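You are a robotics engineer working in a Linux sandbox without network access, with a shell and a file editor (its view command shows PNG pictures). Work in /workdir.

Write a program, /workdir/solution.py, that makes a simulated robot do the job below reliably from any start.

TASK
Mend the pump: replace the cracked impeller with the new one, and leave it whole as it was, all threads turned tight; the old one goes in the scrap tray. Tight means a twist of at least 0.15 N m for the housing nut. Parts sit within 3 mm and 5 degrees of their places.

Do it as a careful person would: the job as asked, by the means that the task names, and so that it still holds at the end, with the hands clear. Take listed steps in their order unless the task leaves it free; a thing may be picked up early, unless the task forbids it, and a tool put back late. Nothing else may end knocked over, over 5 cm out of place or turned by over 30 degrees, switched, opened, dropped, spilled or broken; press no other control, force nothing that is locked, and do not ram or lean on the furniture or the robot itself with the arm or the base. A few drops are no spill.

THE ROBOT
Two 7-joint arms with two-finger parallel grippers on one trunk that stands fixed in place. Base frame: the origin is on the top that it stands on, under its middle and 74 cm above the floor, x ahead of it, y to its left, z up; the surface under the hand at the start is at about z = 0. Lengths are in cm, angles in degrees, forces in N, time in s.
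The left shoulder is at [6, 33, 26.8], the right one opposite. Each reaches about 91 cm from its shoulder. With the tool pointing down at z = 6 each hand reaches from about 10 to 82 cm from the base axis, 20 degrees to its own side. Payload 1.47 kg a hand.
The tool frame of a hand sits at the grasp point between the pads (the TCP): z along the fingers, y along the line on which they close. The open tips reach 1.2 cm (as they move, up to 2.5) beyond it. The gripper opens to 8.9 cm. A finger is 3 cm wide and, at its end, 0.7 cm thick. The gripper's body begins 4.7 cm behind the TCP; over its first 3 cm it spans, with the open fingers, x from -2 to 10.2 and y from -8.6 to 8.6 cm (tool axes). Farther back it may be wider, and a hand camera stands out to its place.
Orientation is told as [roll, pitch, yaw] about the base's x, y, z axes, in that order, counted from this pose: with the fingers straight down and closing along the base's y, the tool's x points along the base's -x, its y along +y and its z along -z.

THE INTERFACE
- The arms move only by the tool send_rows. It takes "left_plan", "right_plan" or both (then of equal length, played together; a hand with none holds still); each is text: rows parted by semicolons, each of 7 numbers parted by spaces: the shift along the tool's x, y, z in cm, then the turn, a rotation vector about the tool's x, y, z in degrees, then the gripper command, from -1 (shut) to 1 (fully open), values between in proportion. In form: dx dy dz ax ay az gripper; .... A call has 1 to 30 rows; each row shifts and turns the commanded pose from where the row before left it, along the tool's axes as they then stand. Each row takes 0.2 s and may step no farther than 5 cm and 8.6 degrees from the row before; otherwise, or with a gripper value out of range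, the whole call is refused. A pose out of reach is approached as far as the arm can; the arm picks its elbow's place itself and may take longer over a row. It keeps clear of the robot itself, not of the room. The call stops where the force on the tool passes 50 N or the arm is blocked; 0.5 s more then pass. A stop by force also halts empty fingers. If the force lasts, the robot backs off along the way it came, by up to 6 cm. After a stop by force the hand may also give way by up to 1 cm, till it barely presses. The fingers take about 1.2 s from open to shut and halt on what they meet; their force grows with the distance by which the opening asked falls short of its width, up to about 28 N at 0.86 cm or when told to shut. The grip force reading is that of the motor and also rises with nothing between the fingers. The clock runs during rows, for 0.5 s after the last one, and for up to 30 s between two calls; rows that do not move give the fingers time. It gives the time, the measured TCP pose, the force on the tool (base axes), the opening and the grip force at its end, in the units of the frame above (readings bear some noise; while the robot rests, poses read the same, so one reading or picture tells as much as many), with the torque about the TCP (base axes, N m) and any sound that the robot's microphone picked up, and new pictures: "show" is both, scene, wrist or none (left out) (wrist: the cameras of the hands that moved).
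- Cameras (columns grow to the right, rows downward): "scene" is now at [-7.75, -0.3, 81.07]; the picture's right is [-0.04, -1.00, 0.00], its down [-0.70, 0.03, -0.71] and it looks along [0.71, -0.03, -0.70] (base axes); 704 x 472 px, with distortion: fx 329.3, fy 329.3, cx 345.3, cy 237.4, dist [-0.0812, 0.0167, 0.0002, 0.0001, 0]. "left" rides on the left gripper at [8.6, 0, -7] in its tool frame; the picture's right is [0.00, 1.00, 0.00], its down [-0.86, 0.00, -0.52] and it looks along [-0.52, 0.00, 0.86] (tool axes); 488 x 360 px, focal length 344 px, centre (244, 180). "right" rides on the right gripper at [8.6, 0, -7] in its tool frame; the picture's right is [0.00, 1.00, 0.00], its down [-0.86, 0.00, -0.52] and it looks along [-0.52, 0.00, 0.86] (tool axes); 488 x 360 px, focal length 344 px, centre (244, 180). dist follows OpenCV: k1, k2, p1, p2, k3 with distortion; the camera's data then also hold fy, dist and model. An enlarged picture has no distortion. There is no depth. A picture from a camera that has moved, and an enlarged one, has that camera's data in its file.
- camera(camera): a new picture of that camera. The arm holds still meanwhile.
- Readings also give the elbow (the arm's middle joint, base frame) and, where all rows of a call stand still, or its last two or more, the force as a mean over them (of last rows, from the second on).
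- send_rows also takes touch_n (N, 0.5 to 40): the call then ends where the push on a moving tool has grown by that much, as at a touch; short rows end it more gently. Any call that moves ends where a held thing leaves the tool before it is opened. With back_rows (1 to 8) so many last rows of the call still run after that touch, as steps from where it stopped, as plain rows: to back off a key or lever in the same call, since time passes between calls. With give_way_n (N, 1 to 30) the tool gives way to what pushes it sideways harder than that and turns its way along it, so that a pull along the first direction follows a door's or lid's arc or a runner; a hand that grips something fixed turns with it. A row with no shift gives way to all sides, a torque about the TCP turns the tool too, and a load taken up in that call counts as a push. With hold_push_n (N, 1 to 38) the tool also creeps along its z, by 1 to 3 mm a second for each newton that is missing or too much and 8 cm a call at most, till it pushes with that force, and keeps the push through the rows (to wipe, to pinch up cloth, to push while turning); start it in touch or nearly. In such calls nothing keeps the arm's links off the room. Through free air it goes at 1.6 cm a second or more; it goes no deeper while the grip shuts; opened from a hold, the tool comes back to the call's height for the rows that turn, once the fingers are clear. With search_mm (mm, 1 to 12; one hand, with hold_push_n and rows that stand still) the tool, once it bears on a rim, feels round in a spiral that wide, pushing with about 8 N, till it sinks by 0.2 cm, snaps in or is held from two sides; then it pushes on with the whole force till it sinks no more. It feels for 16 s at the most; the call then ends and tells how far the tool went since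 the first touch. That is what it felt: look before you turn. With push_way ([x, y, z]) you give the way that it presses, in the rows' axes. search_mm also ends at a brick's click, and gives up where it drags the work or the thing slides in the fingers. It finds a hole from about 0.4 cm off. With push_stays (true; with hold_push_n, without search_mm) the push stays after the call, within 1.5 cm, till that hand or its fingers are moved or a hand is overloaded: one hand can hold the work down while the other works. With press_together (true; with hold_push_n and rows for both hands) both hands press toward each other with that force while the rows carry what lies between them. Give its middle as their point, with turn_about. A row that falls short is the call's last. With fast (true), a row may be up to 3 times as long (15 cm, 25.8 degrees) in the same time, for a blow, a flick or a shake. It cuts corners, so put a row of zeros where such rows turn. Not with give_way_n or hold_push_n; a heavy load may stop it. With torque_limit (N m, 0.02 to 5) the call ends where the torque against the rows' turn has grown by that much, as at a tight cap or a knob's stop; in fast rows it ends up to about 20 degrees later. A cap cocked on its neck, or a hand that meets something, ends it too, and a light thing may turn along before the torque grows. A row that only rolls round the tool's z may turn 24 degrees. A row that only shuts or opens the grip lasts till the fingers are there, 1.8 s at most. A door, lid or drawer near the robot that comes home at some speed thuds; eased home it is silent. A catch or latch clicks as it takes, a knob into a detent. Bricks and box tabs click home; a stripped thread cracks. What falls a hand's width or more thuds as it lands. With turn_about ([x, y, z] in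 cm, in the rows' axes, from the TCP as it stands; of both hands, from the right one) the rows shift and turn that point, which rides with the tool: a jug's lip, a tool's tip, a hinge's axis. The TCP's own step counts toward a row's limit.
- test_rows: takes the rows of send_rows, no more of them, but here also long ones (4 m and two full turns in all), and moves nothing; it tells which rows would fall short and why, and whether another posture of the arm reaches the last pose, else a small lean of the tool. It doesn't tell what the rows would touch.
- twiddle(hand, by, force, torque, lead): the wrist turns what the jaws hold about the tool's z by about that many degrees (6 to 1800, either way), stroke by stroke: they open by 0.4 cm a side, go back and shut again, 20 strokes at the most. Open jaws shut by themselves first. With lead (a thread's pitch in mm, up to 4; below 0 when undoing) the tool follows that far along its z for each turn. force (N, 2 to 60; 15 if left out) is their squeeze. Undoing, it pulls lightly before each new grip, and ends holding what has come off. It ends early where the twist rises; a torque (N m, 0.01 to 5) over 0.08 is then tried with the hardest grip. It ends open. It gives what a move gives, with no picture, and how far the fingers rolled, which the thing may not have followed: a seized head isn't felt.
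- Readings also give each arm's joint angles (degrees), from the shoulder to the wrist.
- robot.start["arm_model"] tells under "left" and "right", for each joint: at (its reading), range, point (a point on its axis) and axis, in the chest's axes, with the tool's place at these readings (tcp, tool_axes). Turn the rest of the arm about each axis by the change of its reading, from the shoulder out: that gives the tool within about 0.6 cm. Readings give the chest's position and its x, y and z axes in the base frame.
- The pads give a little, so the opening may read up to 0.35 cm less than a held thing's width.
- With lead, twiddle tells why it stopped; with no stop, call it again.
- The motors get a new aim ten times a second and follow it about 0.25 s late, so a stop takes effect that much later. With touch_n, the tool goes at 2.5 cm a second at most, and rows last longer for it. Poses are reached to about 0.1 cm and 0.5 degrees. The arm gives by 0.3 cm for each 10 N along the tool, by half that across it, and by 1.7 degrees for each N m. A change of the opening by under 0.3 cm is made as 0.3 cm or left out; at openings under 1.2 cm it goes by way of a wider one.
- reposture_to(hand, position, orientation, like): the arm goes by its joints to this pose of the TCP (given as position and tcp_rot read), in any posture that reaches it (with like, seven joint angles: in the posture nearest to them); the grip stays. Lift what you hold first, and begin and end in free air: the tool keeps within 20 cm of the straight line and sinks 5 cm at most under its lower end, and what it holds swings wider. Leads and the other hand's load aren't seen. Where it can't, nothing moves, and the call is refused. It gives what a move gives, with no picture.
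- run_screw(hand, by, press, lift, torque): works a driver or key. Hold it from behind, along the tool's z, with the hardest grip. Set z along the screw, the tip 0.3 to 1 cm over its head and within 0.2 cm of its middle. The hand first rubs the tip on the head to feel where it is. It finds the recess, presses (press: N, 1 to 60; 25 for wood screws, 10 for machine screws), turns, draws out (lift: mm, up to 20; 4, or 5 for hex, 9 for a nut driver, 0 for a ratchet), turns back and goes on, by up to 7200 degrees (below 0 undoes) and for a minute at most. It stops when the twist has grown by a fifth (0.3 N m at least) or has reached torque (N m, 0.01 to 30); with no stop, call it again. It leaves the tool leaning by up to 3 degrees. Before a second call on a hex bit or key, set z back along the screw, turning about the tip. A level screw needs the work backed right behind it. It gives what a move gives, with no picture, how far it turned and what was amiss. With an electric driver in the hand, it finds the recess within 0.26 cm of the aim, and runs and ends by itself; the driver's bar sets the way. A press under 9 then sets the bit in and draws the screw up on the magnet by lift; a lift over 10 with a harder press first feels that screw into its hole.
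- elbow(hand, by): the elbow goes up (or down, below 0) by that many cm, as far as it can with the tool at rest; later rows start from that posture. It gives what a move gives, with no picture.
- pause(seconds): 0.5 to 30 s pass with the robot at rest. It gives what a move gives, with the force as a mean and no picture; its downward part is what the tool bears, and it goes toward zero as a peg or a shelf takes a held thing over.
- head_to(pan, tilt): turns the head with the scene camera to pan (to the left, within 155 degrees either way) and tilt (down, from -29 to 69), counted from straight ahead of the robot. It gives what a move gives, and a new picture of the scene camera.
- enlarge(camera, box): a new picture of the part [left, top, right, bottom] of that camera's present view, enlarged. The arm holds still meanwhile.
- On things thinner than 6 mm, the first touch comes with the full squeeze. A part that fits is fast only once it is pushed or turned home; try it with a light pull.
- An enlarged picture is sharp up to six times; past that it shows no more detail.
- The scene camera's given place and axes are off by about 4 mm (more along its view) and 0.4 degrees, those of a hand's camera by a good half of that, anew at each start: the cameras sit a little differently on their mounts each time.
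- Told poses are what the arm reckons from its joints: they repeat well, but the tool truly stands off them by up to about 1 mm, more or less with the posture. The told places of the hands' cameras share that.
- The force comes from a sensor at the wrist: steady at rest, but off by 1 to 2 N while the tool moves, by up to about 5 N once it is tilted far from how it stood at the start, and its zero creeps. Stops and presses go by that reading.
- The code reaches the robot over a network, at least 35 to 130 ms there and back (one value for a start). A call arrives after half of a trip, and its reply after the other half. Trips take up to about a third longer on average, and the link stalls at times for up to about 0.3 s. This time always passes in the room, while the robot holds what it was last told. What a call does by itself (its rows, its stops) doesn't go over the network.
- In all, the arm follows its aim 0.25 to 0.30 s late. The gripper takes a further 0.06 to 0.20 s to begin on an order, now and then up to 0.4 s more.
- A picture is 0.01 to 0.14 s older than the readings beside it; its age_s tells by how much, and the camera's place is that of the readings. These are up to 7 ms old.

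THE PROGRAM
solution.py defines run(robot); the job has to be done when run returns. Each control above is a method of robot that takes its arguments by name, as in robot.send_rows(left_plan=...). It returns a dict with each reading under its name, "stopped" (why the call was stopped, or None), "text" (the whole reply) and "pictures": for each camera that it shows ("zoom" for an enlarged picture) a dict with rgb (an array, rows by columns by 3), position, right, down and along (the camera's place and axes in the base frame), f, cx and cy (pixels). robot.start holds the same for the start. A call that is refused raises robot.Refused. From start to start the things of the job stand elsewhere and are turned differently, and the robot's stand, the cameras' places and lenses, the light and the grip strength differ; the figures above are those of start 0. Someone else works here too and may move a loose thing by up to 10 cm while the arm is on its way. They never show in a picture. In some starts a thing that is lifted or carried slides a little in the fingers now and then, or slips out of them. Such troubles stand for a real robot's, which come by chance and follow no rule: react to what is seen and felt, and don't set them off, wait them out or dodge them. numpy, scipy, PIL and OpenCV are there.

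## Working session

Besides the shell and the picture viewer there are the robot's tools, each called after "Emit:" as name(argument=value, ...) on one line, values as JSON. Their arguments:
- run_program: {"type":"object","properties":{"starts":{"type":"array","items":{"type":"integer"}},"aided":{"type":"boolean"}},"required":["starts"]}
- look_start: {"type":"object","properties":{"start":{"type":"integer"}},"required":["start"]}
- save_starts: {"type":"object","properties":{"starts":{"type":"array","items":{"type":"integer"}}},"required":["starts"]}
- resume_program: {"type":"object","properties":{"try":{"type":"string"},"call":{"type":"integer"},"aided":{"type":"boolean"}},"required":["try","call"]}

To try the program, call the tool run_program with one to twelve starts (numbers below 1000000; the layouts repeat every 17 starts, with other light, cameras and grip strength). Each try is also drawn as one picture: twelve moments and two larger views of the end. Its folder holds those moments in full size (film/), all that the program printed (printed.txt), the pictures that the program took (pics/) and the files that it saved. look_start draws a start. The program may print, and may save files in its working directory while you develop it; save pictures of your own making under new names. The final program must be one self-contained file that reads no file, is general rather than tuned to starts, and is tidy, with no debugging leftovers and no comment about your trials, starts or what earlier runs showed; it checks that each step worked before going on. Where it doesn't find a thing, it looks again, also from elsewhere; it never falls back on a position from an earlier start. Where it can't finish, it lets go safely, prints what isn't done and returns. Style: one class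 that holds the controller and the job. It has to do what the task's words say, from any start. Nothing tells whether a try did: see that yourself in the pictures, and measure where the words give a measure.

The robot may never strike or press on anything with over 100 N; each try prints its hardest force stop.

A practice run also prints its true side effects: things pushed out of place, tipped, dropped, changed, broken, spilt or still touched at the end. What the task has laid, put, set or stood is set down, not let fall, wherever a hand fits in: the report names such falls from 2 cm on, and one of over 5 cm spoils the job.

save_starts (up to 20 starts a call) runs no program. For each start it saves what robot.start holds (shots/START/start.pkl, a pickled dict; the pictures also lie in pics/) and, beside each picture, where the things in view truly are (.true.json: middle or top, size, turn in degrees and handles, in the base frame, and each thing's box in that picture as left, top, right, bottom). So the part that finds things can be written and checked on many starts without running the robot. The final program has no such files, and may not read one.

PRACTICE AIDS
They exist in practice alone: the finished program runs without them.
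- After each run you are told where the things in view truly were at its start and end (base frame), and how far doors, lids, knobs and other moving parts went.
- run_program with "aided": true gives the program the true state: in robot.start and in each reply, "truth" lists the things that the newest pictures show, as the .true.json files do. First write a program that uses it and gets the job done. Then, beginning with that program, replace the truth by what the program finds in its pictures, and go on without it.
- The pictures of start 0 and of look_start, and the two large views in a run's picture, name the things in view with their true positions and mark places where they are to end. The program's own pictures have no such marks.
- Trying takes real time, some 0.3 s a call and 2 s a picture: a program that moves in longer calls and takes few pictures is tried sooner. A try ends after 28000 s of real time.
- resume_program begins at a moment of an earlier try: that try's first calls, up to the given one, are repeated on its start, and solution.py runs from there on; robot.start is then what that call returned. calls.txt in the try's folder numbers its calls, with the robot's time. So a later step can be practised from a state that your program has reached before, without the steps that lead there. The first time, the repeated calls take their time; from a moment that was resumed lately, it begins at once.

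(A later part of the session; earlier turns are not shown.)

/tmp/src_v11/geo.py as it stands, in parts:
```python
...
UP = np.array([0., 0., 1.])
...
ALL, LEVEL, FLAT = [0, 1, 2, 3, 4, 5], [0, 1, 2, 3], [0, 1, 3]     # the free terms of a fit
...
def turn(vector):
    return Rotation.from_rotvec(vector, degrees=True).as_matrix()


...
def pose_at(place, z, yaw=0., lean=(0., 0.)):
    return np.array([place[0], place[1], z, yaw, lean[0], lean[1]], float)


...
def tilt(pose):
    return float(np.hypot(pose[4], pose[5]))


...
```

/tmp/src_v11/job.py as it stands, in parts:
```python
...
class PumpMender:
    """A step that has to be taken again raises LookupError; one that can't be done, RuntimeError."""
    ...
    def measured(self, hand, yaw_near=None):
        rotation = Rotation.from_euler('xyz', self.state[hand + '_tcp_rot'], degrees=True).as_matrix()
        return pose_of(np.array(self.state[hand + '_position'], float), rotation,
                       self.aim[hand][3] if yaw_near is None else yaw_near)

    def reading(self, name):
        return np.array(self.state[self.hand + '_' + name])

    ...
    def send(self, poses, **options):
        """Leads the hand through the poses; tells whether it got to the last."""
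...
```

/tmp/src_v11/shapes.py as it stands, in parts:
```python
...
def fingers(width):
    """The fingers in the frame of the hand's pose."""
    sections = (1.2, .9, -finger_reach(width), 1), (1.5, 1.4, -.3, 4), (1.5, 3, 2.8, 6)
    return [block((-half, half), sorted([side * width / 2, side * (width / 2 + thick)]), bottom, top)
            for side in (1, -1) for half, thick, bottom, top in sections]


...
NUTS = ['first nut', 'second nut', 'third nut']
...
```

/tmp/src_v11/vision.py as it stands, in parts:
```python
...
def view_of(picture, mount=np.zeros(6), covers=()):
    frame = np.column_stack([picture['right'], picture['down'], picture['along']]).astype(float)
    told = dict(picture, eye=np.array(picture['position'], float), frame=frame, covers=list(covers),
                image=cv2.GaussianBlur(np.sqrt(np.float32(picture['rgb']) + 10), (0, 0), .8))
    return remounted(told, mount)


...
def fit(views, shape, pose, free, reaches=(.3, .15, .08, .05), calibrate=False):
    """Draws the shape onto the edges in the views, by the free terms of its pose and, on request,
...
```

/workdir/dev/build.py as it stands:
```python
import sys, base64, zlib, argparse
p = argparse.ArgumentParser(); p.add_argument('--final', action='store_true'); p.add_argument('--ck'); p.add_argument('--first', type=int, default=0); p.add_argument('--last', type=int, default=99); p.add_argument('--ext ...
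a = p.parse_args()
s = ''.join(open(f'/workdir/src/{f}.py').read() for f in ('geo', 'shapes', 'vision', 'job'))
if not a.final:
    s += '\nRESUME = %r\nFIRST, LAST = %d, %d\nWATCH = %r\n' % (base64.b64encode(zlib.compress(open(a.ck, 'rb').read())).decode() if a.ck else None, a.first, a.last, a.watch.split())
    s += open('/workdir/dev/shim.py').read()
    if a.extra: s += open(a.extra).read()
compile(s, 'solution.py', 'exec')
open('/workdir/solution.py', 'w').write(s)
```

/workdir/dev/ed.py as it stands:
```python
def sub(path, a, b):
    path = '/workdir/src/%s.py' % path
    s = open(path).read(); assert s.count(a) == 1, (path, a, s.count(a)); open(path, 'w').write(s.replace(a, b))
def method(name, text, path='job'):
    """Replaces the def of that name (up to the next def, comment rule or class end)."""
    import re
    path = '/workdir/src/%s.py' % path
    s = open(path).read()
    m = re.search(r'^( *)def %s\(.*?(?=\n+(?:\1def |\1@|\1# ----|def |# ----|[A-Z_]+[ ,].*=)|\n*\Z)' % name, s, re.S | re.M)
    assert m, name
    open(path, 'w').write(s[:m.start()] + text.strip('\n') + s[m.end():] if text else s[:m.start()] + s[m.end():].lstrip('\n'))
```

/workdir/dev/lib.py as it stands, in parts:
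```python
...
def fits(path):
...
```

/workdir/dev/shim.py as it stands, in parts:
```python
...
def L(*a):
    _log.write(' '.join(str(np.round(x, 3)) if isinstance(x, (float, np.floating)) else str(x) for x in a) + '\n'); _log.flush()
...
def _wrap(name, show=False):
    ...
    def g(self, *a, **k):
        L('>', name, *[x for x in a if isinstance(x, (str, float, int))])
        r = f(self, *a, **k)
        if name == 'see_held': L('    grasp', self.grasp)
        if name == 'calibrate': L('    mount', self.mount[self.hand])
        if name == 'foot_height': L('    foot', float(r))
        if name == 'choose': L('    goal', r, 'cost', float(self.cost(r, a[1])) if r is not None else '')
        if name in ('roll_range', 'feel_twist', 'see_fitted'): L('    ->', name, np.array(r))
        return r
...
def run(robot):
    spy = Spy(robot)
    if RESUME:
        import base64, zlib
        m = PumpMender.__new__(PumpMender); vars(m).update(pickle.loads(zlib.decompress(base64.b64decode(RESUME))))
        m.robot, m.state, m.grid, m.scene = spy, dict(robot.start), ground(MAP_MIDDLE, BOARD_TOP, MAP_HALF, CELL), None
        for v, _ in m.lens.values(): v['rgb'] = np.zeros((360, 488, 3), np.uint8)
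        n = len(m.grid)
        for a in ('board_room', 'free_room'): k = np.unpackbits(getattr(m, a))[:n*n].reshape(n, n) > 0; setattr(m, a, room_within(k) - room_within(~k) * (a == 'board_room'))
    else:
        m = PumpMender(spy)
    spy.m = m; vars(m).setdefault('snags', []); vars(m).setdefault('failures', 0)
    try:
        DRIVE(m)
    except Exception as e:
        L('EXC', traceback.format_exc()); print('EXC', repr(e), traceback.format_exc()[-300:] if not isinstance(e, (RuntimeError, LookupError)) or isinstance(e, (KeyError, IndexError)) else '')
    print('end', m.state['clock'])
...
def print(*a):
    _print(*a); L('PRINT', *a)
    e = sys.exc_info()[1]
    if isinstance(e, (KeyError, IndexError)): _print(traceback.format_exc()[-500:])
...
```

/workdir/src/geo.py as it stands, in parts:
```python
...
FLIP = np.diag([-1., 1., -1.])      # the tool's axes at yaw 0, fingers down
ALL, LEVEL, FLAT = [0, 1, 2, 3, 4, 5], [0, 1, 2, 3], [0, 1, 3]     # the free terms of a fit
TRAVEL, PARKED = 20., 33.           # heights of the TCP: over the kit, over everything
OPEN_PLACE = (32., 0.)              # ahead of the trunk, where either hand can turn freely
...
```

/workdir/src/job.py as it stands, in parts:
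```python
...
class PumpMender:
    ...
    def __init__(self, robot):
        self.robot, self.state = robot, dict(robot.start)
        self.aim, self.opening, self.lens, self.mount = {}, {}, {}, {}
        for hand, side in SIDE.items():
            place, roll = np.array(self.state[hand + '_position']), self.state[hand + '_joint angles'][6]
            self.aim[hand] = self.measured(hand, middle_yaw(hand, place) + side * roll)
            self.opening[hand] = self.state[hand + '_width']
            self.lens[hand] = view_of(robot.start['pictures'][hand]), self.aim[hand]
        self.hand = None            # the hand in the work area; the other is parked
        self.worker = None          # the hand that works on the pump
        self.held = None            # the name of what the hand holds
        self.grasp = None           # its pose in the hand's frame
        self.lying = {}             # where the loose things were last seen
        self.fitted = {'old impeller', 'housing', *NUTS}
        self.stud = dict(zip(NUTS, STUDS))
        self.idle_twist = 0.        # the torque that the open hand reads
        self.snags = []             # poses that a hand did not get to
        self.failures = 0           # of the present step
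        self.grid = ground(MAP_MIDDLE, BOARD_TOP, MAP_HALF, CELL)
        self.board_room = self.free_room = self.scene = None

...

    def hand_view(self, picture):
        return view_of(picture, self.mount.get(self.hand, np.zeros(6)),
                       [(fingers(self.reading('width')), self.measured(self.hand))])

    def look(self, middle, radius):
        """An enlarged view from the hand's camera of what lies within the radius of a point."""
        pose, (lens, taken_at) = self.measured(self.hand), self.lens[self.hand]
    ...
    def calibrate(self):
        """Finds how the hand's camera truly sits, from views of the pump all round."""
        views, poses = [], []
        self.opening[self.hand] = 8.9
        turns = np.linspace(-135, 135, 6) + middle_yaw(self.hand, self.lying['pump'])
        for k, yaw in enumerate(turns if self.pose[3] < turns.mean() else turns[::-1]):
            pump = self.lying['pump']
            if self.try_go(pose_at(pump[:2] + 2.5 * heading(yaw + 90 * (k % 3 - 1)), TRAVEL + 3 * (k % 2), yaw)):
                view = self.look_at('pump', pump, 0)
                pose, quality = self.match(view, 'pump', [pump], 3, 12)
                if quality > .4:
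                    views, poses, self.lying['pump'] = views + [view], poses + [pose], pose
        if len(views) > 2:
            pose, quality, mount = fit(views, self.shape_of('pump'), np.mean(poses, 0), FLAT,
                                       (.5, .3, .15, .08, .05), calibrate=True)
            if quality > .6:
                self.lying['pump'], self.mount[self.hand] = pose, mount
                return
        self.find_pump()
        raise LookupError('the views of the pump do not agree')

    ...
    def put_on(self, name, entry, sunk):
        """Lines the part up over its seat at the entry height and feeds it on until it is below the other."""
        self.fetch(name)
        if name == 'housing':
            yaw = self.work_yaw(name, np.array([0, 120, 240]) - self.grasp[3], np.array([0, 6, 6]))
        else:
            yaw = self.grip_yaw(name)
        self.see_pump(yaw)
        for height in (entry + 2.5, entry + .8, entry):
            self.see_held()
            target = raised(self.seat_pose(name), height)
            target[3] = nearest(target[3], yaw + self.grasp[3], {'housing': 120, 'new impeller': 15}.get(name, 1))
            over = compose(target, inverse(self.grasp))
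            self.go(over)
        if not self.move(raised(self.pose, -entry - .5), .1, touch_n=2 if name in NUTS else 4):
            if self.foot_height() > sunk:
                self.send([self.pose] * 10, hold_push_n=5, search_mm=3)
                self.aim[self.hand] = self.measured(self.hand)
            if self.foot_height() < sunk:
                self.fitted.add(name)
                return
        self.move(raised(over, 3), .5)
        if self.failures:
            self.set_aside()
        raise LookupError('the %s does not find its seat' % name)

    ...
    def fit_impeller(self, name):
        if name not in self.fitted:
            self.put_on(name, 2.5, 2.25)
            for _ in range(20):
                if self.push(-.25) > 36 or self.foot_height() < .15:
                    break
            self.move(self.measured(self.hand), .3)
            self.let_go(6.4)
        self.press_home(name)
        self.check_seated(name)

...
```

```bash
cd /workdir && cat > /tmp/p.py <<'E'
exec(open('dev/lib.py').read())
for run in ('051_start318','051_start313'):
  print(run)
  for d in fits('runs/'+run):
    if d['name']!='pump' or d['hand'] is None or d['q']<.5: continue
    S=d['shape']; v=d['view']
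    vb=dict(v,covers=v['covers']+[(S[1:],d['pose'])])
    pb,qb,_=fit([vb],S[:1],d['pose'],FLAT)
    pt,qt,_=fit([v],S[1:],d['pose'],FLAT,(.5,.3,.15,.08,.05))
    print(d['n'],len(d['fitted']),'yaw %.0f'%d['hand'][3],d['pose'][[0,1,3]],'%.2f'%d['q'],'base',pb[[0,1,3]],'%.2f'%qb,'top',pt[[0,1,3]],'%.2f'%qt)
E
python3 /tmp/p.py
```

```text
051_start318
1 5 yaw -85 [30.641 -5.795  0.503] 0.86 base [30.647 -5.86   0.272] 0.93 top [30.641 -5.772  0.342] 0.89
3 5 yaw 3 [30.874 -5.059  0.656] 0.87 base [30.899 -5.087  0.64 ] 0.87 top [30.859 -5.043  0.704] 0.93
4 5 yaw -51 [30.981 -4.965  0.625] 0.86 base [30.996 -5.009  0.665] 0.75 top [30.961 -4.943  0.584] 0.91
5 5 yaw -105 [31.117 -4.946  0.497] 0.90 base [31.143 -5.     0.337] 0.59 top [31.099 -4.937  0.533] 0.93
6 5 yaw -159 [31.307 -5.103  0.616] 0.85 base [31.364 -5.128  0.432] 0.95 top [31.281 -5.085  0.498] 0.93
7 5 yaw -213 [31.197 -5.198  0.606] 0.82 base [31.209 -5.309 -0.092] 0.44 top [31.182 -5.182  0.727] 0.89
8 5 yaw -267 [31.085 -5.318  0.797] 0.78 base [31.153 -5.428  0.502] 0.70 top [31.06  -5.309  0.664] 0.86
9 5 yaw -140 [31.082 -5.115  0.478] 0.82 base [31.167 -5.136  0.308] 0.68 top [31.073 -5.107  0.43 ] 0.92
12 4 yaw -119 [31.15  -5.203  0.23 ] 0.90 base [31.202 -5.235  0.194] 0.66 top [31.133 -5.194  0.223] 0.91
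15 3 yaw -140 [31.302 -5.303  0.569] 0.83 base [31.363 -5.32   0.557] 0.77 top [31.278 -5.289  0.431] 0.93
18 2 yaw -140 [31.428 -5.47   1.329] 0.85 base [31.46  -5.486  1.128] 0.79 top [31.374 -5.473  1.092] 0.88
21 1 yaw -179 [31.494 -5.486  1.223] 0.82 base [31.511 -5.512  1.255] 0.72 top [31.485 -5.458  1.338] 0.79
31 0 yaw -179 [31.475 -5.552  1.157] 0.77 base [31.496 -5.575  1.19 ] 0.74 top [31.466 -5.521  1.311] 0.71
35 1 yaw -119 [31.438 -5.473  1.212] 0.86 base [31.467 -5.496  1.132] 0.77 top [31.401 -5.474  1.245] 0.77
37 1 yaw -179 [31.535 -5.506  1.106] 0.77 base [31.543 -5.529  1.187] 0.72 top [31.53  -5.471  1.293] 0.73
39 1 yaw 1 [31.409 -5.489  1.497] 0.75 base [31.397 -5.5    1.407] 0.71 top [31.423 -5.467  1.622] 0.69
41 0 yaw -178 [31.506 -5.533  1.076] 0.70 base [31.514 -5.562  1.189] 0.72 top [31.501 -5.496  1.31 ] 0.65
51 0 yaw -179 [31.516 -5.6    0.616] 0.76 base [31.529 -5.634  0.714] 0.72 top [31.507 -5.575  0.804] 0.73
55 1 yaw -179 [31.544 -5.554  0.736] 0.76 base [31.558 -5.587  0.747] 0.71 top [31.531 -5.528  0.791] 0.74
57 1 yaw -89 [31.477 -5.489  0.588] 0.83 base [31.475 -5.548  0.796] 0.67 top [31.421 -5.486  1.076] 0.79
59 1 yaw -180 [31.569 -5.581  0.635] 0.77 base [31.577 -5.613  0.752] 0.74 top [31.559 -5.55   0.824] 0.73
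62 0 yaw -180 [31.555 -5.576  0.638] 0.77 base [31.565 -5.61   0.734] 0.72 top [31.548 -5.55   0.861] 0.73
66 1 yaw -89 [31.51  -5.478  0.666] 0.85 base [31.509 -5.53   0.793] 0.67 top [31.465 -5.466  1.019] 0.79
68 1 yaw -239 [31.568 -5.556  0.827] 0.72 base [31.576 -5.771  0.723] 0.79 top [31.515 -5.549  1.048] 0.73
70 1 yaw -179 [31.6   -5.513  0.668] 0.77 base [31.617 -5.55   0.793] 0.72 top [31.6   -5.484  0.816] 0.72
73 0 yaw -179 [31.62  -5.466  0.832] 0.75 base [31.633 -5.493  0.764] 0.72 top [31.61  -5.447  0.792] 0.70
77 1 yaw -239 [31.62  -5.457  0.868] 0.72 base [31.631 -5.645  0.794] 0.78 top [31.577 -5.454  1.344] 0.69
79 1 yaw -29 [31.478 -5.43   1.189] 0.80 base [31.513 -5.45   0.899] 0.81 top [31.454 -5.39   1.378] 0.80
81 1 yaw -179 [31.644 -5.455  0.829] 0.78 base [31.654 -5.476  0.858] 0.72 top [31.631 -5.427  0.909] 0.78
83 0 yaw -29 [31.488 -5.462  1.038] 0.74 base [31.503 -5.478  0.938] 0.83 top [31.452 -5.414  1.343] 0.72
89 0 yaw -59 [31.532 -5.44   0.894] 0.78 base [31.53  -5.445  0.928] 0.78 top [31.537 -5.43   0.97 ] 0.69
93 1 yaw -29 [31.585 -5.429  0.909] 0.76 base [31.587 -5.436  0.912] 0.82 top [31.582 -5.395  1.336] 0.65
98 1 yaw -59 [31.576 -5.363  1.029] 0.82 base [31.583 -5.422  0.984] 0.51 top [31.597 -5.314  0.445] 0.79
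102 2 yaw -119 [31.651 -5.38   0.67 ] 0.87 base [31.659 -5.438  0.76 ] 0.73 top [31.591 -5.414  0.947] 0.81
109 2 yaw -139 [31.674 -5.407  0.677] 0.83 base [31.688 -5.443  0.717] 0.81 top [31.617 -5.389  1.02 ] 0.88
113 3 yaw -149 [31.97  -5.181  2.88 ] 0.81 base [31.981 -5.23   2.888] 0.82 top [31.911 -5.152  3.175] 0.84
120 3 yaw -157 [31.945 -5.211  2.771] 0.78 base [31.985 -5.271  3.003] 0.50 top [31.937 -5.186  3.132] 0.86
124 4 yaw -207 [32.163 -5.507  3.733] 0.69 base [32.353 -5.603  3.567] 0.48 top [32.159 -5.48   3.743] 0.89
129 4 yaw -136 [32.166 -5.509  3.699] 0.84 base [32.214 -5.576  3.097] 0.72 top [32.138 -5.529  3.344] 0.87
133 5 yaw -146 [32.308 -5.575  3.709] 0.86 base [32.391 -5.612  3.418] 0.65 top [32.296 -5.568  3.485] 0.90
135 5 yaw -136 [32.317 -5.528  3.788] 0.85 base [32.375 -5.562  3.407] 0.68 top [32.29  -5.526  3.525] 0.88
137 5 yaw -116 [32.318 -5.6    3.608] 0.87 base [32.348 -5.651  3.488] 0.62 top [32.292 -5.595  3.495] 0.88
139 5 yaw -137 [32.335 -5.599  3.806] 0.84 base [32.384 -5.644  3.377] 0.68 top [32.309 -5.597  3.512] 0.89
141 5 yaw -146 [32.33  -5.626  3.793] 0.82 base [32.395 -5.694  3.326] 0.68 top [32.307 -5.635  3.399] 0.91
051_start313
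1 5 yaw -85 [26.798 -5.714 -0.246] 0.79 base [26.79  -5.706 -0.171] 0.81 top [26.804 -5.742 -0.283] 0.76
3 5 yaw 8 [25.989 -4.973 -0.487] 0.59 base [26.    -4.971 -0.463] 0.67 top [25.87  -4.962  0.481] 0.65
4 5 yaw -46 [25.849 -5.027  0.579] 0.64 base [25.858 -4.995  0.212] 0.52 top [25.898 -4.917 -0.134] 0.59
5 5 yaw -100 [25.948 -4.906  1.215] 0.58 base [26.027 -5.197  1.827] 0.41 top [25.903 -4.916  0.095] 0.53
6 5 yaw -154 [26.136 -4.99  -1.052] 0.62 base [26.113 -4.98  -0.875] 0.40 top [26.131 -5.036 -0.111] 0.62
7 5 yaw -208 [26.202 -5.056  1.248] 0.61 base [26.197 -5.142  1.405] 0.36 top [26.22  -5.066  0.207] 0.66
8 5 yaw -262 [26.092 -4.952 -1.136] 0.59 base [26.091 -4.889 -0.928] 0.62 top [26.086 -5.039 -0.428] 0.65
9 5 yaw -140 [26.042 -4.993 -0.256] 0.95 base [26.041 -5.003 -0.286] 0.68 top [26.039 -4.991 -0.218] 0.96
12 4 yaw -120 [26.078 -4.998 -0.228] 0.95 base [26.081 -5.016 -0.21 ] 0.64 top [26.066 -4.99  -0.279] 0.95
15 3 yaw -120 [26.14  -5.007 -0.37 ] 0.94 base [26.139 -5.02  -0.323] 0.71 top [26.134 -5.004 -0.511] 0.95
18 2 yaw -120 [26.15  -5.009 -0.333] 0.95 base [26.148 -5.026 -0.285] 0.74 top [26.145 -5.009 -0.545] 0.93
21 1 yaw -180 [26.185 -5.008 -0.232] 0.87 base [26.152 -5.017 -0.323] 0.77 top [26.215 -4.998 -0.354] 0.83
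32 0 yaw -180 [26.103 -5.088 -0.286] 0.81 base [26.089 -5.09  -0.3  ] 0.74 top [26.143 -5.077 -0.349] 0.78
36 1 yaw -120 [26.092 -5.062 -0.35 ] 0.84 base [26.092 -5.069 -0.341] 0.82 top [26.083 -5.06  -0.334] 0.78
41 1 yaw -100 [26.135 -5.038 -0.548] 0.92 base [26.128 -5.061 -0.343] 0.52 top [26.152 -5.033 -0.906] 0.88
45 2 yaw -120 [26.1   -5.068 -0.379] 0.96 base [26.096 -5.084 -0.297] 0.74 top [26.109 -5.064 -0.657] 0.93
50 2 yaw -140 [26.119 -5.043 -0.425] 0.94 base [26.111 -5.041 -0.395] 0.84 top [26.141 -5.058 -0.804] 0.93
54 3 yaw -121 [26.133 -5.053 -0.403] 0.94 base [26.125 -5.057 -0.403] 0.69 top [26.141 -5.056 -0.329] 0.93
75 3 yaw -181 [26.186 -5.088 -0.593] 0.91 base [26.151 -5.064 -0.341] 0.47 top [26.191 -5.103 -0.63 ] 0.92
79 4 yaw -181 [26.307 -5.204 -0.56 ] 0.91 base [26.287 -5.202 -0.507] 0.41 top [26.306 -5.207 -0.561] 0.95
84 4 yaw -121 [26.32  -5.226 -0.565] 0.94 base [26.316 -5.247 -0.566] 0.64 top [26.318 -5.226 -0.477] 0.95
88 5 yaw -121 [26.305 -5.209 -0.582] 0.96 base [26.302 -5.229 -0.535] 0.61 top [26.305 -5.208 -0.596] 0.96
90 5 yaw -120 [26.308 -5.216 -0.608] 0.95 base [26.305 -5.237 -0.56 ] 0.61 top [26.307 -5.215 -0.637] 0.94
92 5 yaw -121 [26.297 -5.211 -0.627] 0.96 base [26.293 -5.233 -0.588] 0.60 top [26.294 -5.219 -0.628] 0.96
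94 5 yaw -141 [26.32  -5.207 -0.617] 0.96 base [26.312 -5.209 -0.615] 0.69 top [26.323 -5.211 -0.504] 0.96
96 5 yaw -121 [26.314 -5.199 -0.6  ] 0.96 base [26.311 -5.221 -0.592] 0.61 top [26.312 -5.195 -0.539] 0.95
```

```bash
cd /workdir && cat > /tmp/x.py <<'E'
_po = PumpMender.put_on
def put_on(self, name, entry, sunk):
    return _po(self, name, entry, 1.9 if 'impeller' in name else sunk)
PumpMender.put_on = put_on
E
python3 dev/build.py --ck runs/051_start318/ck06.pkl --first 6 --last 6 --extra /tmp/x.py; sed -n 320,326p runs/051_start318/calls.txt | cut -c1-150
```

```text
320 507.9 s test_rows
321 511.9 s send_rows
322 511.9 s enlarge
323 512.3 s enlarge
324 512.9 s test_rows
325 513.0 s test_rows
326 515.5 s send_rows
```

Emit:
resume_program(try="051_start318", call=323)

```text
start 318: the program ran to its end; ended at 594 s after 66 calls; force stops 0; side effects: none; picture: runs/056_start318/film.png
truly, at the start (base frame, cm): impeller middle [26.6, 11.8, 2.0], turned -128.0 degrees; pump housing middle [32.2, -5.0, 9.9], turned -90.0 degrees; housing nut middle [35.6, -5.0, 11.5], turned -90.0 degrees; housing nut middle [28.7, -1.0, 11.5], turned -90.0 degrees; housing nut middle [28.7, -9.0, 11.5], turned -90.0 degrees; scrap tray top [39.0, 16.5, 1.3], turned -90.0 degrees; water pump leaflet middle [60.9, 22.1, 13.3], turned -92.0 degrees; scrap tray middle [39.0, 16.5, 2.3], turned -90.0 degrees; water pump body middle [31.0, -5.0, 6.4], turned -90.0 degrees; water pump kit board middle [33.0, -5.0, 0.5], turned -90.0 degrees; striped t-shirt middle [61.9, -18.0, 3.9], its own corners (two of the hem, then the upper outer ends) [[69.9, -18.4, 0.6], [62.3, -20.3, 0.5], [60.2, -8.2, 0.5], [67.9, -25.3, 0.7]], the middle of its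 top edge [52.8, -12.7, 0.5], 17% lying open; white washing basket middle [62.7, -17.0, 4.5], turned -90.0 degrees
truly, at the end (base frame, cm): impeller middle [31.4, -5.3, 8.6], turned 136.0 degrees; pump housing middle [43.1, -26.4, 3.3], turned -61.0 degrees; housing nut middle [34.1, -19.0, 1.9], turned 55.0 degrees; housing nut middle [44.2, -5.2, 1.9], turned 39.0 degrees; housing nut middle [44.2, -13.0, 1.9], turned -63.0 degrees; cracked impeller middle [39.1, 16.4, 2.4], turned 59.0 degrees; scrap tray top [39.1, 16.4, 1.3], turned -90.0 degrees; water pump body middle [31.3, -5.3, 6.4], turned -89.0 degrees; water pump kit board middle [33.1, -5.1, 0.5], turned -90.0 degrees; scrap tray middle [39.1, 16.4, 2.3], turned -90.0 degrees; striped t-shirt middle [61.9, -18.0, 3.9], its own corners (two of the hem, then the upper outer ends) [[69.9, -18.4, 0.6], [62.3, -20.3, 0.5], [60.2, -8.2, 0.5], [67.9, -25.3, 0.7]], the middle of its top edge [52.8, -12.7, 0.5], 17% lying open; white washing basket middle [62.7, -17.0, 4.5], turned -90.0 degrees; water pump leaflet middle [60.9, 22.1, 13.3], turned -92.0 degrees
end 593.9
```

```bash
cd /workdir && grep -A32 "'touch_n': 4" runs/056_start318/log.txt | cut -c1-330 | head -70
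```

```text
   31 send 545.3 r [31.46, -5.56, 12.08] [-0.3, 0.0, -178.9] F [0.7, -0.2, 0.3] Tz -0.01 w 4.96 j [  8 -11  39 146  11  43  38] foot 1.95 {'touch_n': 4} ['stopped in row 8 (right hand): TOUCH']
   32 send 554.3 r [31.1, -5.32, 11.7] [0.3, 0.3, -179.0] F [1.6, -0.3, 0.9] Tz -0.01 w 4.96 j [  8 -10  40 146   9  43  40] foot 1.57 {'hold_push_n': 5, 'search_mm': 3} ['the right tool went since the first touch: [-0.36, 0.24, -0.41]', 'stopped in row 10 (right hand): it sank and bears again, or is held from two sides; the com
   33 send 555.3 r [31.1, -5.32, 11.69] [0.3, 0.3, -179.0] F [-0.8, -1.8, 5.2] Tz -0.02 w 4.96 j [  8 -10  40 146   9  43  40] foot 1.56  
   34 send 556.3 r [31.12, -5.31, 11.66] [0.4, 0.3, -179.0] F [-2.9, -4.0, 11.9] Tz -0.02 w 4.96 j [  8 -10  40 146   9  43  40] foot 1.53  
   35 send 557.3 r [31.16, -5.32, 11.57] [0.3, 0.4, -179.0] F [-2.2, -2.3, 13.1] Tz -0.01 w 4.96 j [  8 -10  40 146   9  42  40] foot 1.44  
   36 send 558.3 r [31.16, -5.31, 11.44] [0.3, 0.4, -179.0] F [-3.4, -3.3, 16.1] Tz -0.02 w 4.96 j [  8 -10  40 146   9  42  40] foot 1.31  
   37 send 559.3 r [31.14, -5.3, 11.36] [0.3, 0.6, -179.0] F [-3.0, -4.3, 19.6] Tz -0.02 w 4.96 j [  8 -10  40 146   9  42  40] foot 1.23  
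   38 send 560.3 r [31.16, -5.31, 11.13] [0.2, 0.6, -178.9] F [-3.5, -2.8, 19.0] Tz -0.01 w 4.96 j [  8 -10  40 146   9  41  40] foot 1.00  
   39 send 561.2 r [31.16, -5.31, 10.89] [0.1, 0.7, -178.9] F [-0.9, -2.0, 18.1] Tz -0.01 w 4.96 j [  8 -10  40 147   9  40  40] foot 0.76  
   40 send 562.2 r [31.14, -5.32, 10.58] [0.1, 0.7, -178.9] F [-0.5, -1.9, 18.2] Tz 0.0 w 4.96 j [  8  -9  40 147   8  40  41] foot 0.45  
   41 send 563.2 r [31.14, -5.35, 10.42] [-0.1, 0.8, -178.9] F [-1.2, -0.4, 18.1] Tz -0.01 w 4.96 j [  8  -9  40 147   8  39  41] foot 0.29  
   42 send 564.2 r [31.14, -5.33, 10.19] [-0.1, 0.9, -178.9] F [0.7, -0.3, 18.0] Tz -0.01 w 4.96 j [  8  -8  41 147   8  39  41] foot 0.06  
   43 send 565.6 r [31.14, -5.33, 10.2] [-0.1, 0.8, -178.9] F [2.1, 0.7, -2.3] Tz 0.03 w 4.96 j [  8  -8  41 147   8  39  41] foot 0.07  
> let_go 6.4
   44 send 566.8 r [31.14, -5.34, 10.31] [-0.1, 0.8, -178.9] F [0.8, -0.2, 0.1] Tz -0.01 w 6.36 j [  8  -9  40 147   8  39  41]   
   45 send 568.0 r [31.09, -5.3, 14.75] [0.0, 0.9, -178.9] F [0.9, -0.2, -0.3] Tz 0.01 w 6.36 j [ 10 -16  38 144  12  48  38]   
> press_home new impeller
   47 send 569.2 r [31.5, -5.52, 14.75] [0.1, 0.1, -178.9] F [0.7, -0.1, -0.1] Tz 0.0 w 6.36 j [  9 -15  38 143  12  49  37]  {'touch_n': 12} 
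   48 send 571.0 r [31.5, -5.52, 14.74] [0.1, 0.1, -178.9] F [0.7, -0.2, 0.1] Tz 0.0 w 0.0 j [  9 -15  38 143  12  49  37]   
   49 send 575.4 r [31.47, -5.55, 12.2] [0.1, 0.1, -178.8] F [0.1, -0.6, 1.0] Tz 0.0 w 0.0 j [  9 -11  39 145  10  44  39]  {'touch_n': 4} ['stopped in row 19 (right hand): TOUCH']
   50 send 576.4 r [31.5, -5.52, 12.18] [0.1, 0.2, -178.8] F [-1.0, -1.6, 4.9] Tz -0.01 w 0.0 j [  9 -11  39 145  10  44  39]   
   51 send 577.4 r [31.51, -5.49, 12.14] [0.2, 0.1, -178.8] F [-2.8, -3.4, 10.0] Tz 0.0 w 0.0 j [  8 -11  39 145  10  44  39]   
   52 send 578.4 r [31.51, -5.49, 12.13] [0.1, 0.1, -178.8] F [-3.6, -3.3, 16.2] Tz 0.01 w 0.0 j [  9 -11  39 145  10  44  39]   
   53 send 579.4 r [31.52, -5.51, 12.04] [0.0, 0.2, -178.8] F [-2.8, -4.4, 18.9] Tz 0.02 w 0.0 j [  9 -11  39 145  10  43  39]   
   54 send 580.4 r [31.52, -5.5, 12.02] [0.0, 0.2, -178.8] F [-5.6, -4.4, 24.5] Tz 0.0 w 0.0 j [  9 -11  39 146  10  43  39]   
   55 send 581.6 r [31.52, -5.5, 12.02] [0.0, 0.3, -178.8] F [-5.3, -6.2, 28.6] Tz 0.04 w 0.0 j [  9 -11  39 146  10  43  39]   
   56 send 582.6 r [31.52, -5.5, 12.02] [-0.2, 0.4, -178.8] F [-5.3, -5.4, 31.7] Tz 0.01 w 0.0 j [  9 -11  39 146  10  43  38]   
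   57 send 583.5 r [31.52, -5.5, 12.02] [-0.3, 0.4, -178.8] F [-5.9, -5.5, 37.7] Tz 0.01 w 0.0 j [  9 -11  39 146  10  43  38]   
   58 send 586.1 r [31.5, -5.57, 14.78] [0.0, -0.2, -178.9] F [0.7, 0.1, 0.0] Tz -0.01 w 0.0 j [ 10 -15  37 143  12  49  37]   
> check_seated new impeller
> choose pump -132.867 0.0
    goal [  31.46   -5.57   10.15 -118.85    0.      0.  ] cost 0.0
> see_pump -118.846
   61 send 589.5 r [30.07, -8.21, 22.16] [-0.2, -0.1, -119.1] F [0.7, -0.2, 0.1] Tz -0.01 w 8.88 j [ 22 -26  21 141  10  64 -24]   
    match 8 pump r 2 [31.44 -5.49  0.9   1.1   0.    0.  ] q 0.85 moved [-0.02  0.08  0.  ] 0.2s n 1
   64 send 590.9 r [31.48, -5.51, 20.01] [-0.3, -0.2, -119.1] F [1.1, -0.2, 0.4] Tz -0.01 w 8.88 j [ 22 -18  24 138   9  59 -21]   
   65 send 593.9 r [31.41, -5.44, 14.66] [-0.3, 0.0, -119.0] F [0.7, -0.1, 0.1] Tz -0.01 w 8.88 j [ 21 -13  26 144   8  48 -20]  {'touch_n': 12} 
> see_fitted new impeller
    match 9 new impeller r 0.6 [31.36 -5.44  7.45  1.34 -0.43  0.24] q 1.00 moved [-0.08  0.04 -0.05] 0.3s n 4
    -> see_fitted -0.047628874904468405
PRINT end 593.9
```

```bash
cd /workdir && cat > /tmp/p.py <<'E'
exec(open('dev/lib.py').read())
from multiprocessing import Pool
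def job(run):
    F=fits(run); out=''
    c=[d for d in F if d['name']=='pump' and d['hand'] is not None and d['radius']==3 and d['q']>.4][:6]
    S=c[0]['shape']; V=[d['view'] for d in c]; p0=np.mean([d['pose'] for d in c],0)
    R=(.5,.3,.15,.08,.05)
    p1,q1,m1=fit(V,S,p0,FLAT,R,True)
    p2,q2,m2=fit(V,S,p0,[0,1,3,4,5],R,True)
    V2=[]
    for d in c:
        v=d['view']; r=turn([-p2[4],-p2[5],0]); h=d['hand'][:3]
        V2.append(dict(v,eye=h+r@(v['eye']-h),frame=r@v['frame']))
    p3,q3,m3=fit(V2,S,p0,FLAT,R,True)
    b=[d for d in F if d['name']=='pump' and len(d['fitted'])<=1 and d['q']>.6][:3]
    bl=[fit([d['view']],d['shape'],d['pose'],[0,1,3,4,5])[0][4:] for d in b]
    return '%s flat %s q%.3f lean %s q%.3f corr %s q%.3f bare %s'%(run[-3:],p1[:2].round(2),q1,p2[4:].round(2),q2,p3[:2].round(2),q3,np.round(np.mean(bl,0),2) if bl else '')
for r in Pool(6).map(job,sorted(glob.glob('runs/039_*')+glob.glob('runs/051_*'))): print(r)
E
OMP_NUM_THREADS=1 python3 /tmp/p.py
```

```text
300 flat [60.01 -1.12] q0.923 lean [-0.09 -0.  ] q0.913 corr [60.01 -1.1 ] q0.912 bare [ 0.21 -0.14]
301 flat [30.98 -4.99] q0.912 lean [-0.05 -0.01] q0.913 corr [30.98 -4.98] q0.912 bare [-0.06  0.26]
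302 flat [31.07 -9.95] q0.933 lean [ 0.09 -0.18] q0.933 corr [31.03 -9.97] q0.931 bare [-0.24  0.09]
303 flat [26.01 -9.97] q0.878 lean [ 0.06 -0.06] q0.880 corr [26.   -9.98] q0.879 bare [-0.22  0.3 ]
304 flat [59.96 -0.85] q0.909 lean [-0.06 -0.13] q0.907 corr [59.93 -0.84] q0.904 bare [ 0.23 -0.  ]
305 flat [ 25.98 -15.05] q0.902 lean [-0.12  0.01] q0.903 corr [ 25.98 -15.02] q0.901 bare [-0.5   0.31]
306 flat [59.99 -0.98] q0.908 lean [-0.01  0.05] q0.908 corr [60.   -0.98] q0.908 bare [0.28 0.05]
307 flat [60.   -1.06] q0.935 lean [-0.15 -0.  ] q0.933 corr [59.99 -1.03] q0.929 bare [-0.27  0.17]
308 flat [26.02  0.01] q0.910 lean [ 0.03 -0.06] q0.912 corr [26.  0.] q0.912 bare [-0.05  0.25]
309 flat [ 25.99 -20.01] q0.903 lean [0.06 0.04] q0.911 corr [ 26.   -20.03] q0.911 bare [-0.3   0.24]
310 flat [59.91 -0.98] q0.923 lean [0.03 0.15] q0.926 corr [59.94 -0.99] q0.926 bare [-0.56  0.48]
311 flat [31.02  0.05] q0.916 lean [ 0.1  -0.02] q0.920 corr [31.01  0.03] q0.920 bare [0.26 0.6 ]
312 flat [ 25.86 -19.99] q0.894 lean [0.05 0.15] q0.908 corr [ 25.9  -20.01] q0.910 bare [-0.24  0.42]
313 flat [26.03 -4.99] q0.941 lean [-0.11 -0.04] q0.939 corr [26.02 -4.97] q0.938 bare [-0.15  0.25]
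314 flat [59.99 -0.95] q0.922 lean [ 0.03 -0.01] q0.926 corr [59.99 -0.96] q0.925 bare [-0.12  0.01]
315 flat [31.01 -5.01] q0.925 lean [0.01 0.08] q0.923 corr [31.03 -5.01] q0.926 bare [-0.09  0.32]
316 flat [ 31.04 -14.97] q0.905 lean [ 0.03 -0.01] q0.904 corr [ 31.04 -14.98] q0.905 bare [-0.3   0.16]
317 flat [60.02 -0.88] q0.903 lean [ 0.18 -0.02] q0.903 corr [60.01 -0.93] q0.900 bare [-0.14 -0.15]
318 flat [31.07 -5.11] q0.802 lean [-0.45 -0.36] q0.852 corr [31.   -5.02] q0.870 bare [-0.32 -0.29]
319 flat [ 31.03 -10.05] q0.921 lean [-0.07 -0.06] q0.919 corr [ 31.02 -10.03] q0.916 bare [-0.4   0.22]
320 flat [25.93 -9.97] q0.906 lean [0.02 0.12] q0.907 corr [25.96 -9.98] q0.909 bare [-0.29  0.4 ]
321 flat [59.96 -0.9 ] q0.930 lean [0.13 0.08] q0.936 corr [59.98 -0.93] q0.940 bare [-0.17  0.19]
322 flat [ 26.   -15.02] q0.909 lean [ 0.02 -0.  ] q0.910 corr [ 26.   -15.02] q0.911 bare [-0.36  0.15]
323 flat [60.02 -1.  ] q0.912 lean [ 0.04 -0.04] q0.917 corr [60.01 -1.01] q0.915 bare [ 0.44 -0.14]
```

```bash
cd /workdir && python3 - <<'E'
exec(open('dev/ed.py').read())
sub('geo', """ALL, LEVEL, FLAT = [0, 1, 2, 3, 4, 5], [0, 1, 2, 3], [0, 1, 3]     # the free terms of a fit
""", """ALL, LEVEL, FLAT, LEANING = [0, 1, 2, 3, 4, 5], [0, 1, 2, 3], [0, 1, 3], [0, 1, 3, 4, 5]    # a fit's free terms
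""")
sub('job', """        self.aim, self.opening, self.lens, self.mount = {}, {}, {}, {}
""", """        self.aim, self.opening, self.lens = {}, {}, {}
        self.mount, self.skew = {}, {}      # how a hand's camera and the hand itself stand off their told poses
""")
method('hand_view', '''
    def hand_view(self, picture):
        pose, rotation = self.measured(self.hand), turn(self.skew.get(self.hand, 0 * UP))
        view = view_of(picture, self.mount.get(self.hand, np.zeros(6)), [(fingers(self.reading('width')), pose)])
        return dict(view, eye=pose[:3] + rotation @ (view['eye'] - pose[:3]), frame=rotation @ view['frame'])
''')
sub('job', '''        """Finds how the hand's camera truly sits, from views of the pump all round."""''',
 '''        """Finds how the hand and its camera truly sit, from views of the upright pump all round."""''')
sub('job', """np.mean(poses, 0), FLAT,
                                       (.5, .3, .15, .08, .05), calibrate=True)
            if quality > .6:
                self.lying['pump'], self.mount[self.hand] = pose, mount
                return
""", """np.mean(poses, 0), LEANING,
                                       (.5, .3, .15, .08, .05), calibrate=True)
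            if quality > .6 and tilt(pose) < 1.5:
                self.lying['pump'] = pose_at(pose, pose[2], pose[3])
                self.mount[self.hand], self.skew[self.hand] = mount, np.r_[-pose[4:], 0]
                return
""")
sub('job', """self.send([self.pose] * 10, hold_push_n=5, search_mm=3)""", """self.send([self.pose] * 10, hold_push_n=5 if name in NUTS else 12, search_mm=3)""")
sub('job', "self.put_on(name, 2.5, 2.25)", "self.put_on(name, 2.5, 1.87)")
s=open('dev/shim.py').read()
s=s.replace("vars(m).setdefault('snags', []);", "vars(m).setdefault('skew', {}); vars(m).setdefault('snags', []);").replace("L('    mount', self.mount[self.hand])","L('    mount', self.mount[self.hand], 'skew', self.skew[self.hand])")
open('dev/shim.py','w').write(s)
E
awk 'length>120 {print FILENAME": "FNR}' src/*.py; grep "== step 6" runs/051_start314/log.txt runs/039_start301/log.txt runs/051_start317/log.txt; python3 dev/build.py --ck runs/051_start314/ck06.pkl --first 6 --last 6
```

```text
runs/051_start314/log.txt:== step 6 fit the new impeller call 299 clock 477.0
runs/039_start301/log.txt:== step 6 fit the new impeller call 299 clock 462.6
runs/051_start317/log.txt:== step 6 fit the new impeller call 302 clock 468.0
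```

Emit:
resume_program(try="051_start314", call=299)

```text
start 314: the program ran to its end; ended at 638 s after 122 calls; force stops 0; side effects: none; picture: runs/057_start314/film.png
truly, at the start (base frame, cm): impeller middle [69.6, 11.6, 2.0], turned -144.0 degrees; pump housing middle [60.0, -2.2, 9.9], turned -180.0 degrees; housing nut middle [60.0, -5.6, 11.5], turned -180.0 degrees; housing nut middle [64.0, 1.3, 11.5], turned -180.0 degrees; housing nut middle [56.0, 1.3, 11.5], turned -180.0 degrees; scrap tray top [81.5, -9.0, 1.3], turned -180.0 degrees; striped t-shirt middle [47.0, -31.8, 3.9], its own corners (two of the hem, then the upper outer ends) [[46.5, -39.9, 0.6], [44.7, -32.3, 0.5], [56.8, -30.2, 0.5], [39.7, -37.9, 0.7]], the middle of its top edge [52.3, -22.8, 0.5], 17% lying open; water pump body middle [60.0, -1.0, 6.4], turned -180.0 degrees; white washing basket middle [48.0, -32.7, 4.5], turned 180.0 degrees; water pump kit board middle [60.0, -3.0, 0.5], turned -180.0 degrees
truly, at the end (base frame, cm): impeller middle [60.0, -1.0, 8.6], turned -90.0 degrees; pump housing middle [40.0, -12.2, 3.3], turned -180.0 degrees; housing nut middle [60.0, -13.1, 1.9], turned -32.0 degrees; housing nut middle [46.0, -1.1, 1.9], turned -3.0 degrees; housing nut middle [52.1, -13.1, 1.9], turned -34.0 degrees; cracked impeller middle [82.1, -8.9, 2.4], turned 118.0 degrees; scrap tray top [81.5, -9.0, 1.3], turned 180.0 degrees; water pump body middle [59.9, -1.0, 6.4], turned -180.0 degrees; water pump kit board middle [60.0, -3.0, 0.5], turned 180.0 degrees; scrap tray middle [81.5, -9.0, 2.3], turned 180.0 degrees; striped t-shirt middle [47.0, -31.8, 3.9], its own corners (two of the hem, then the upper outer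 ends) [[46.5, -39.9, 0.6], [44.7, -32.3, 0.5], [56.8, -30.2, 0.5], [39.7, -37.9, 0.7]], the middle of its top edge [52.3, -22.8, 0.5], 17% lying open; white washing basket middle [48.0, -32.7, 4.5], turned 180.0 degrees; water pump leaflet middle [88.2, -30.6, 13.3], turned 179.0 degrees
end 637.9
```

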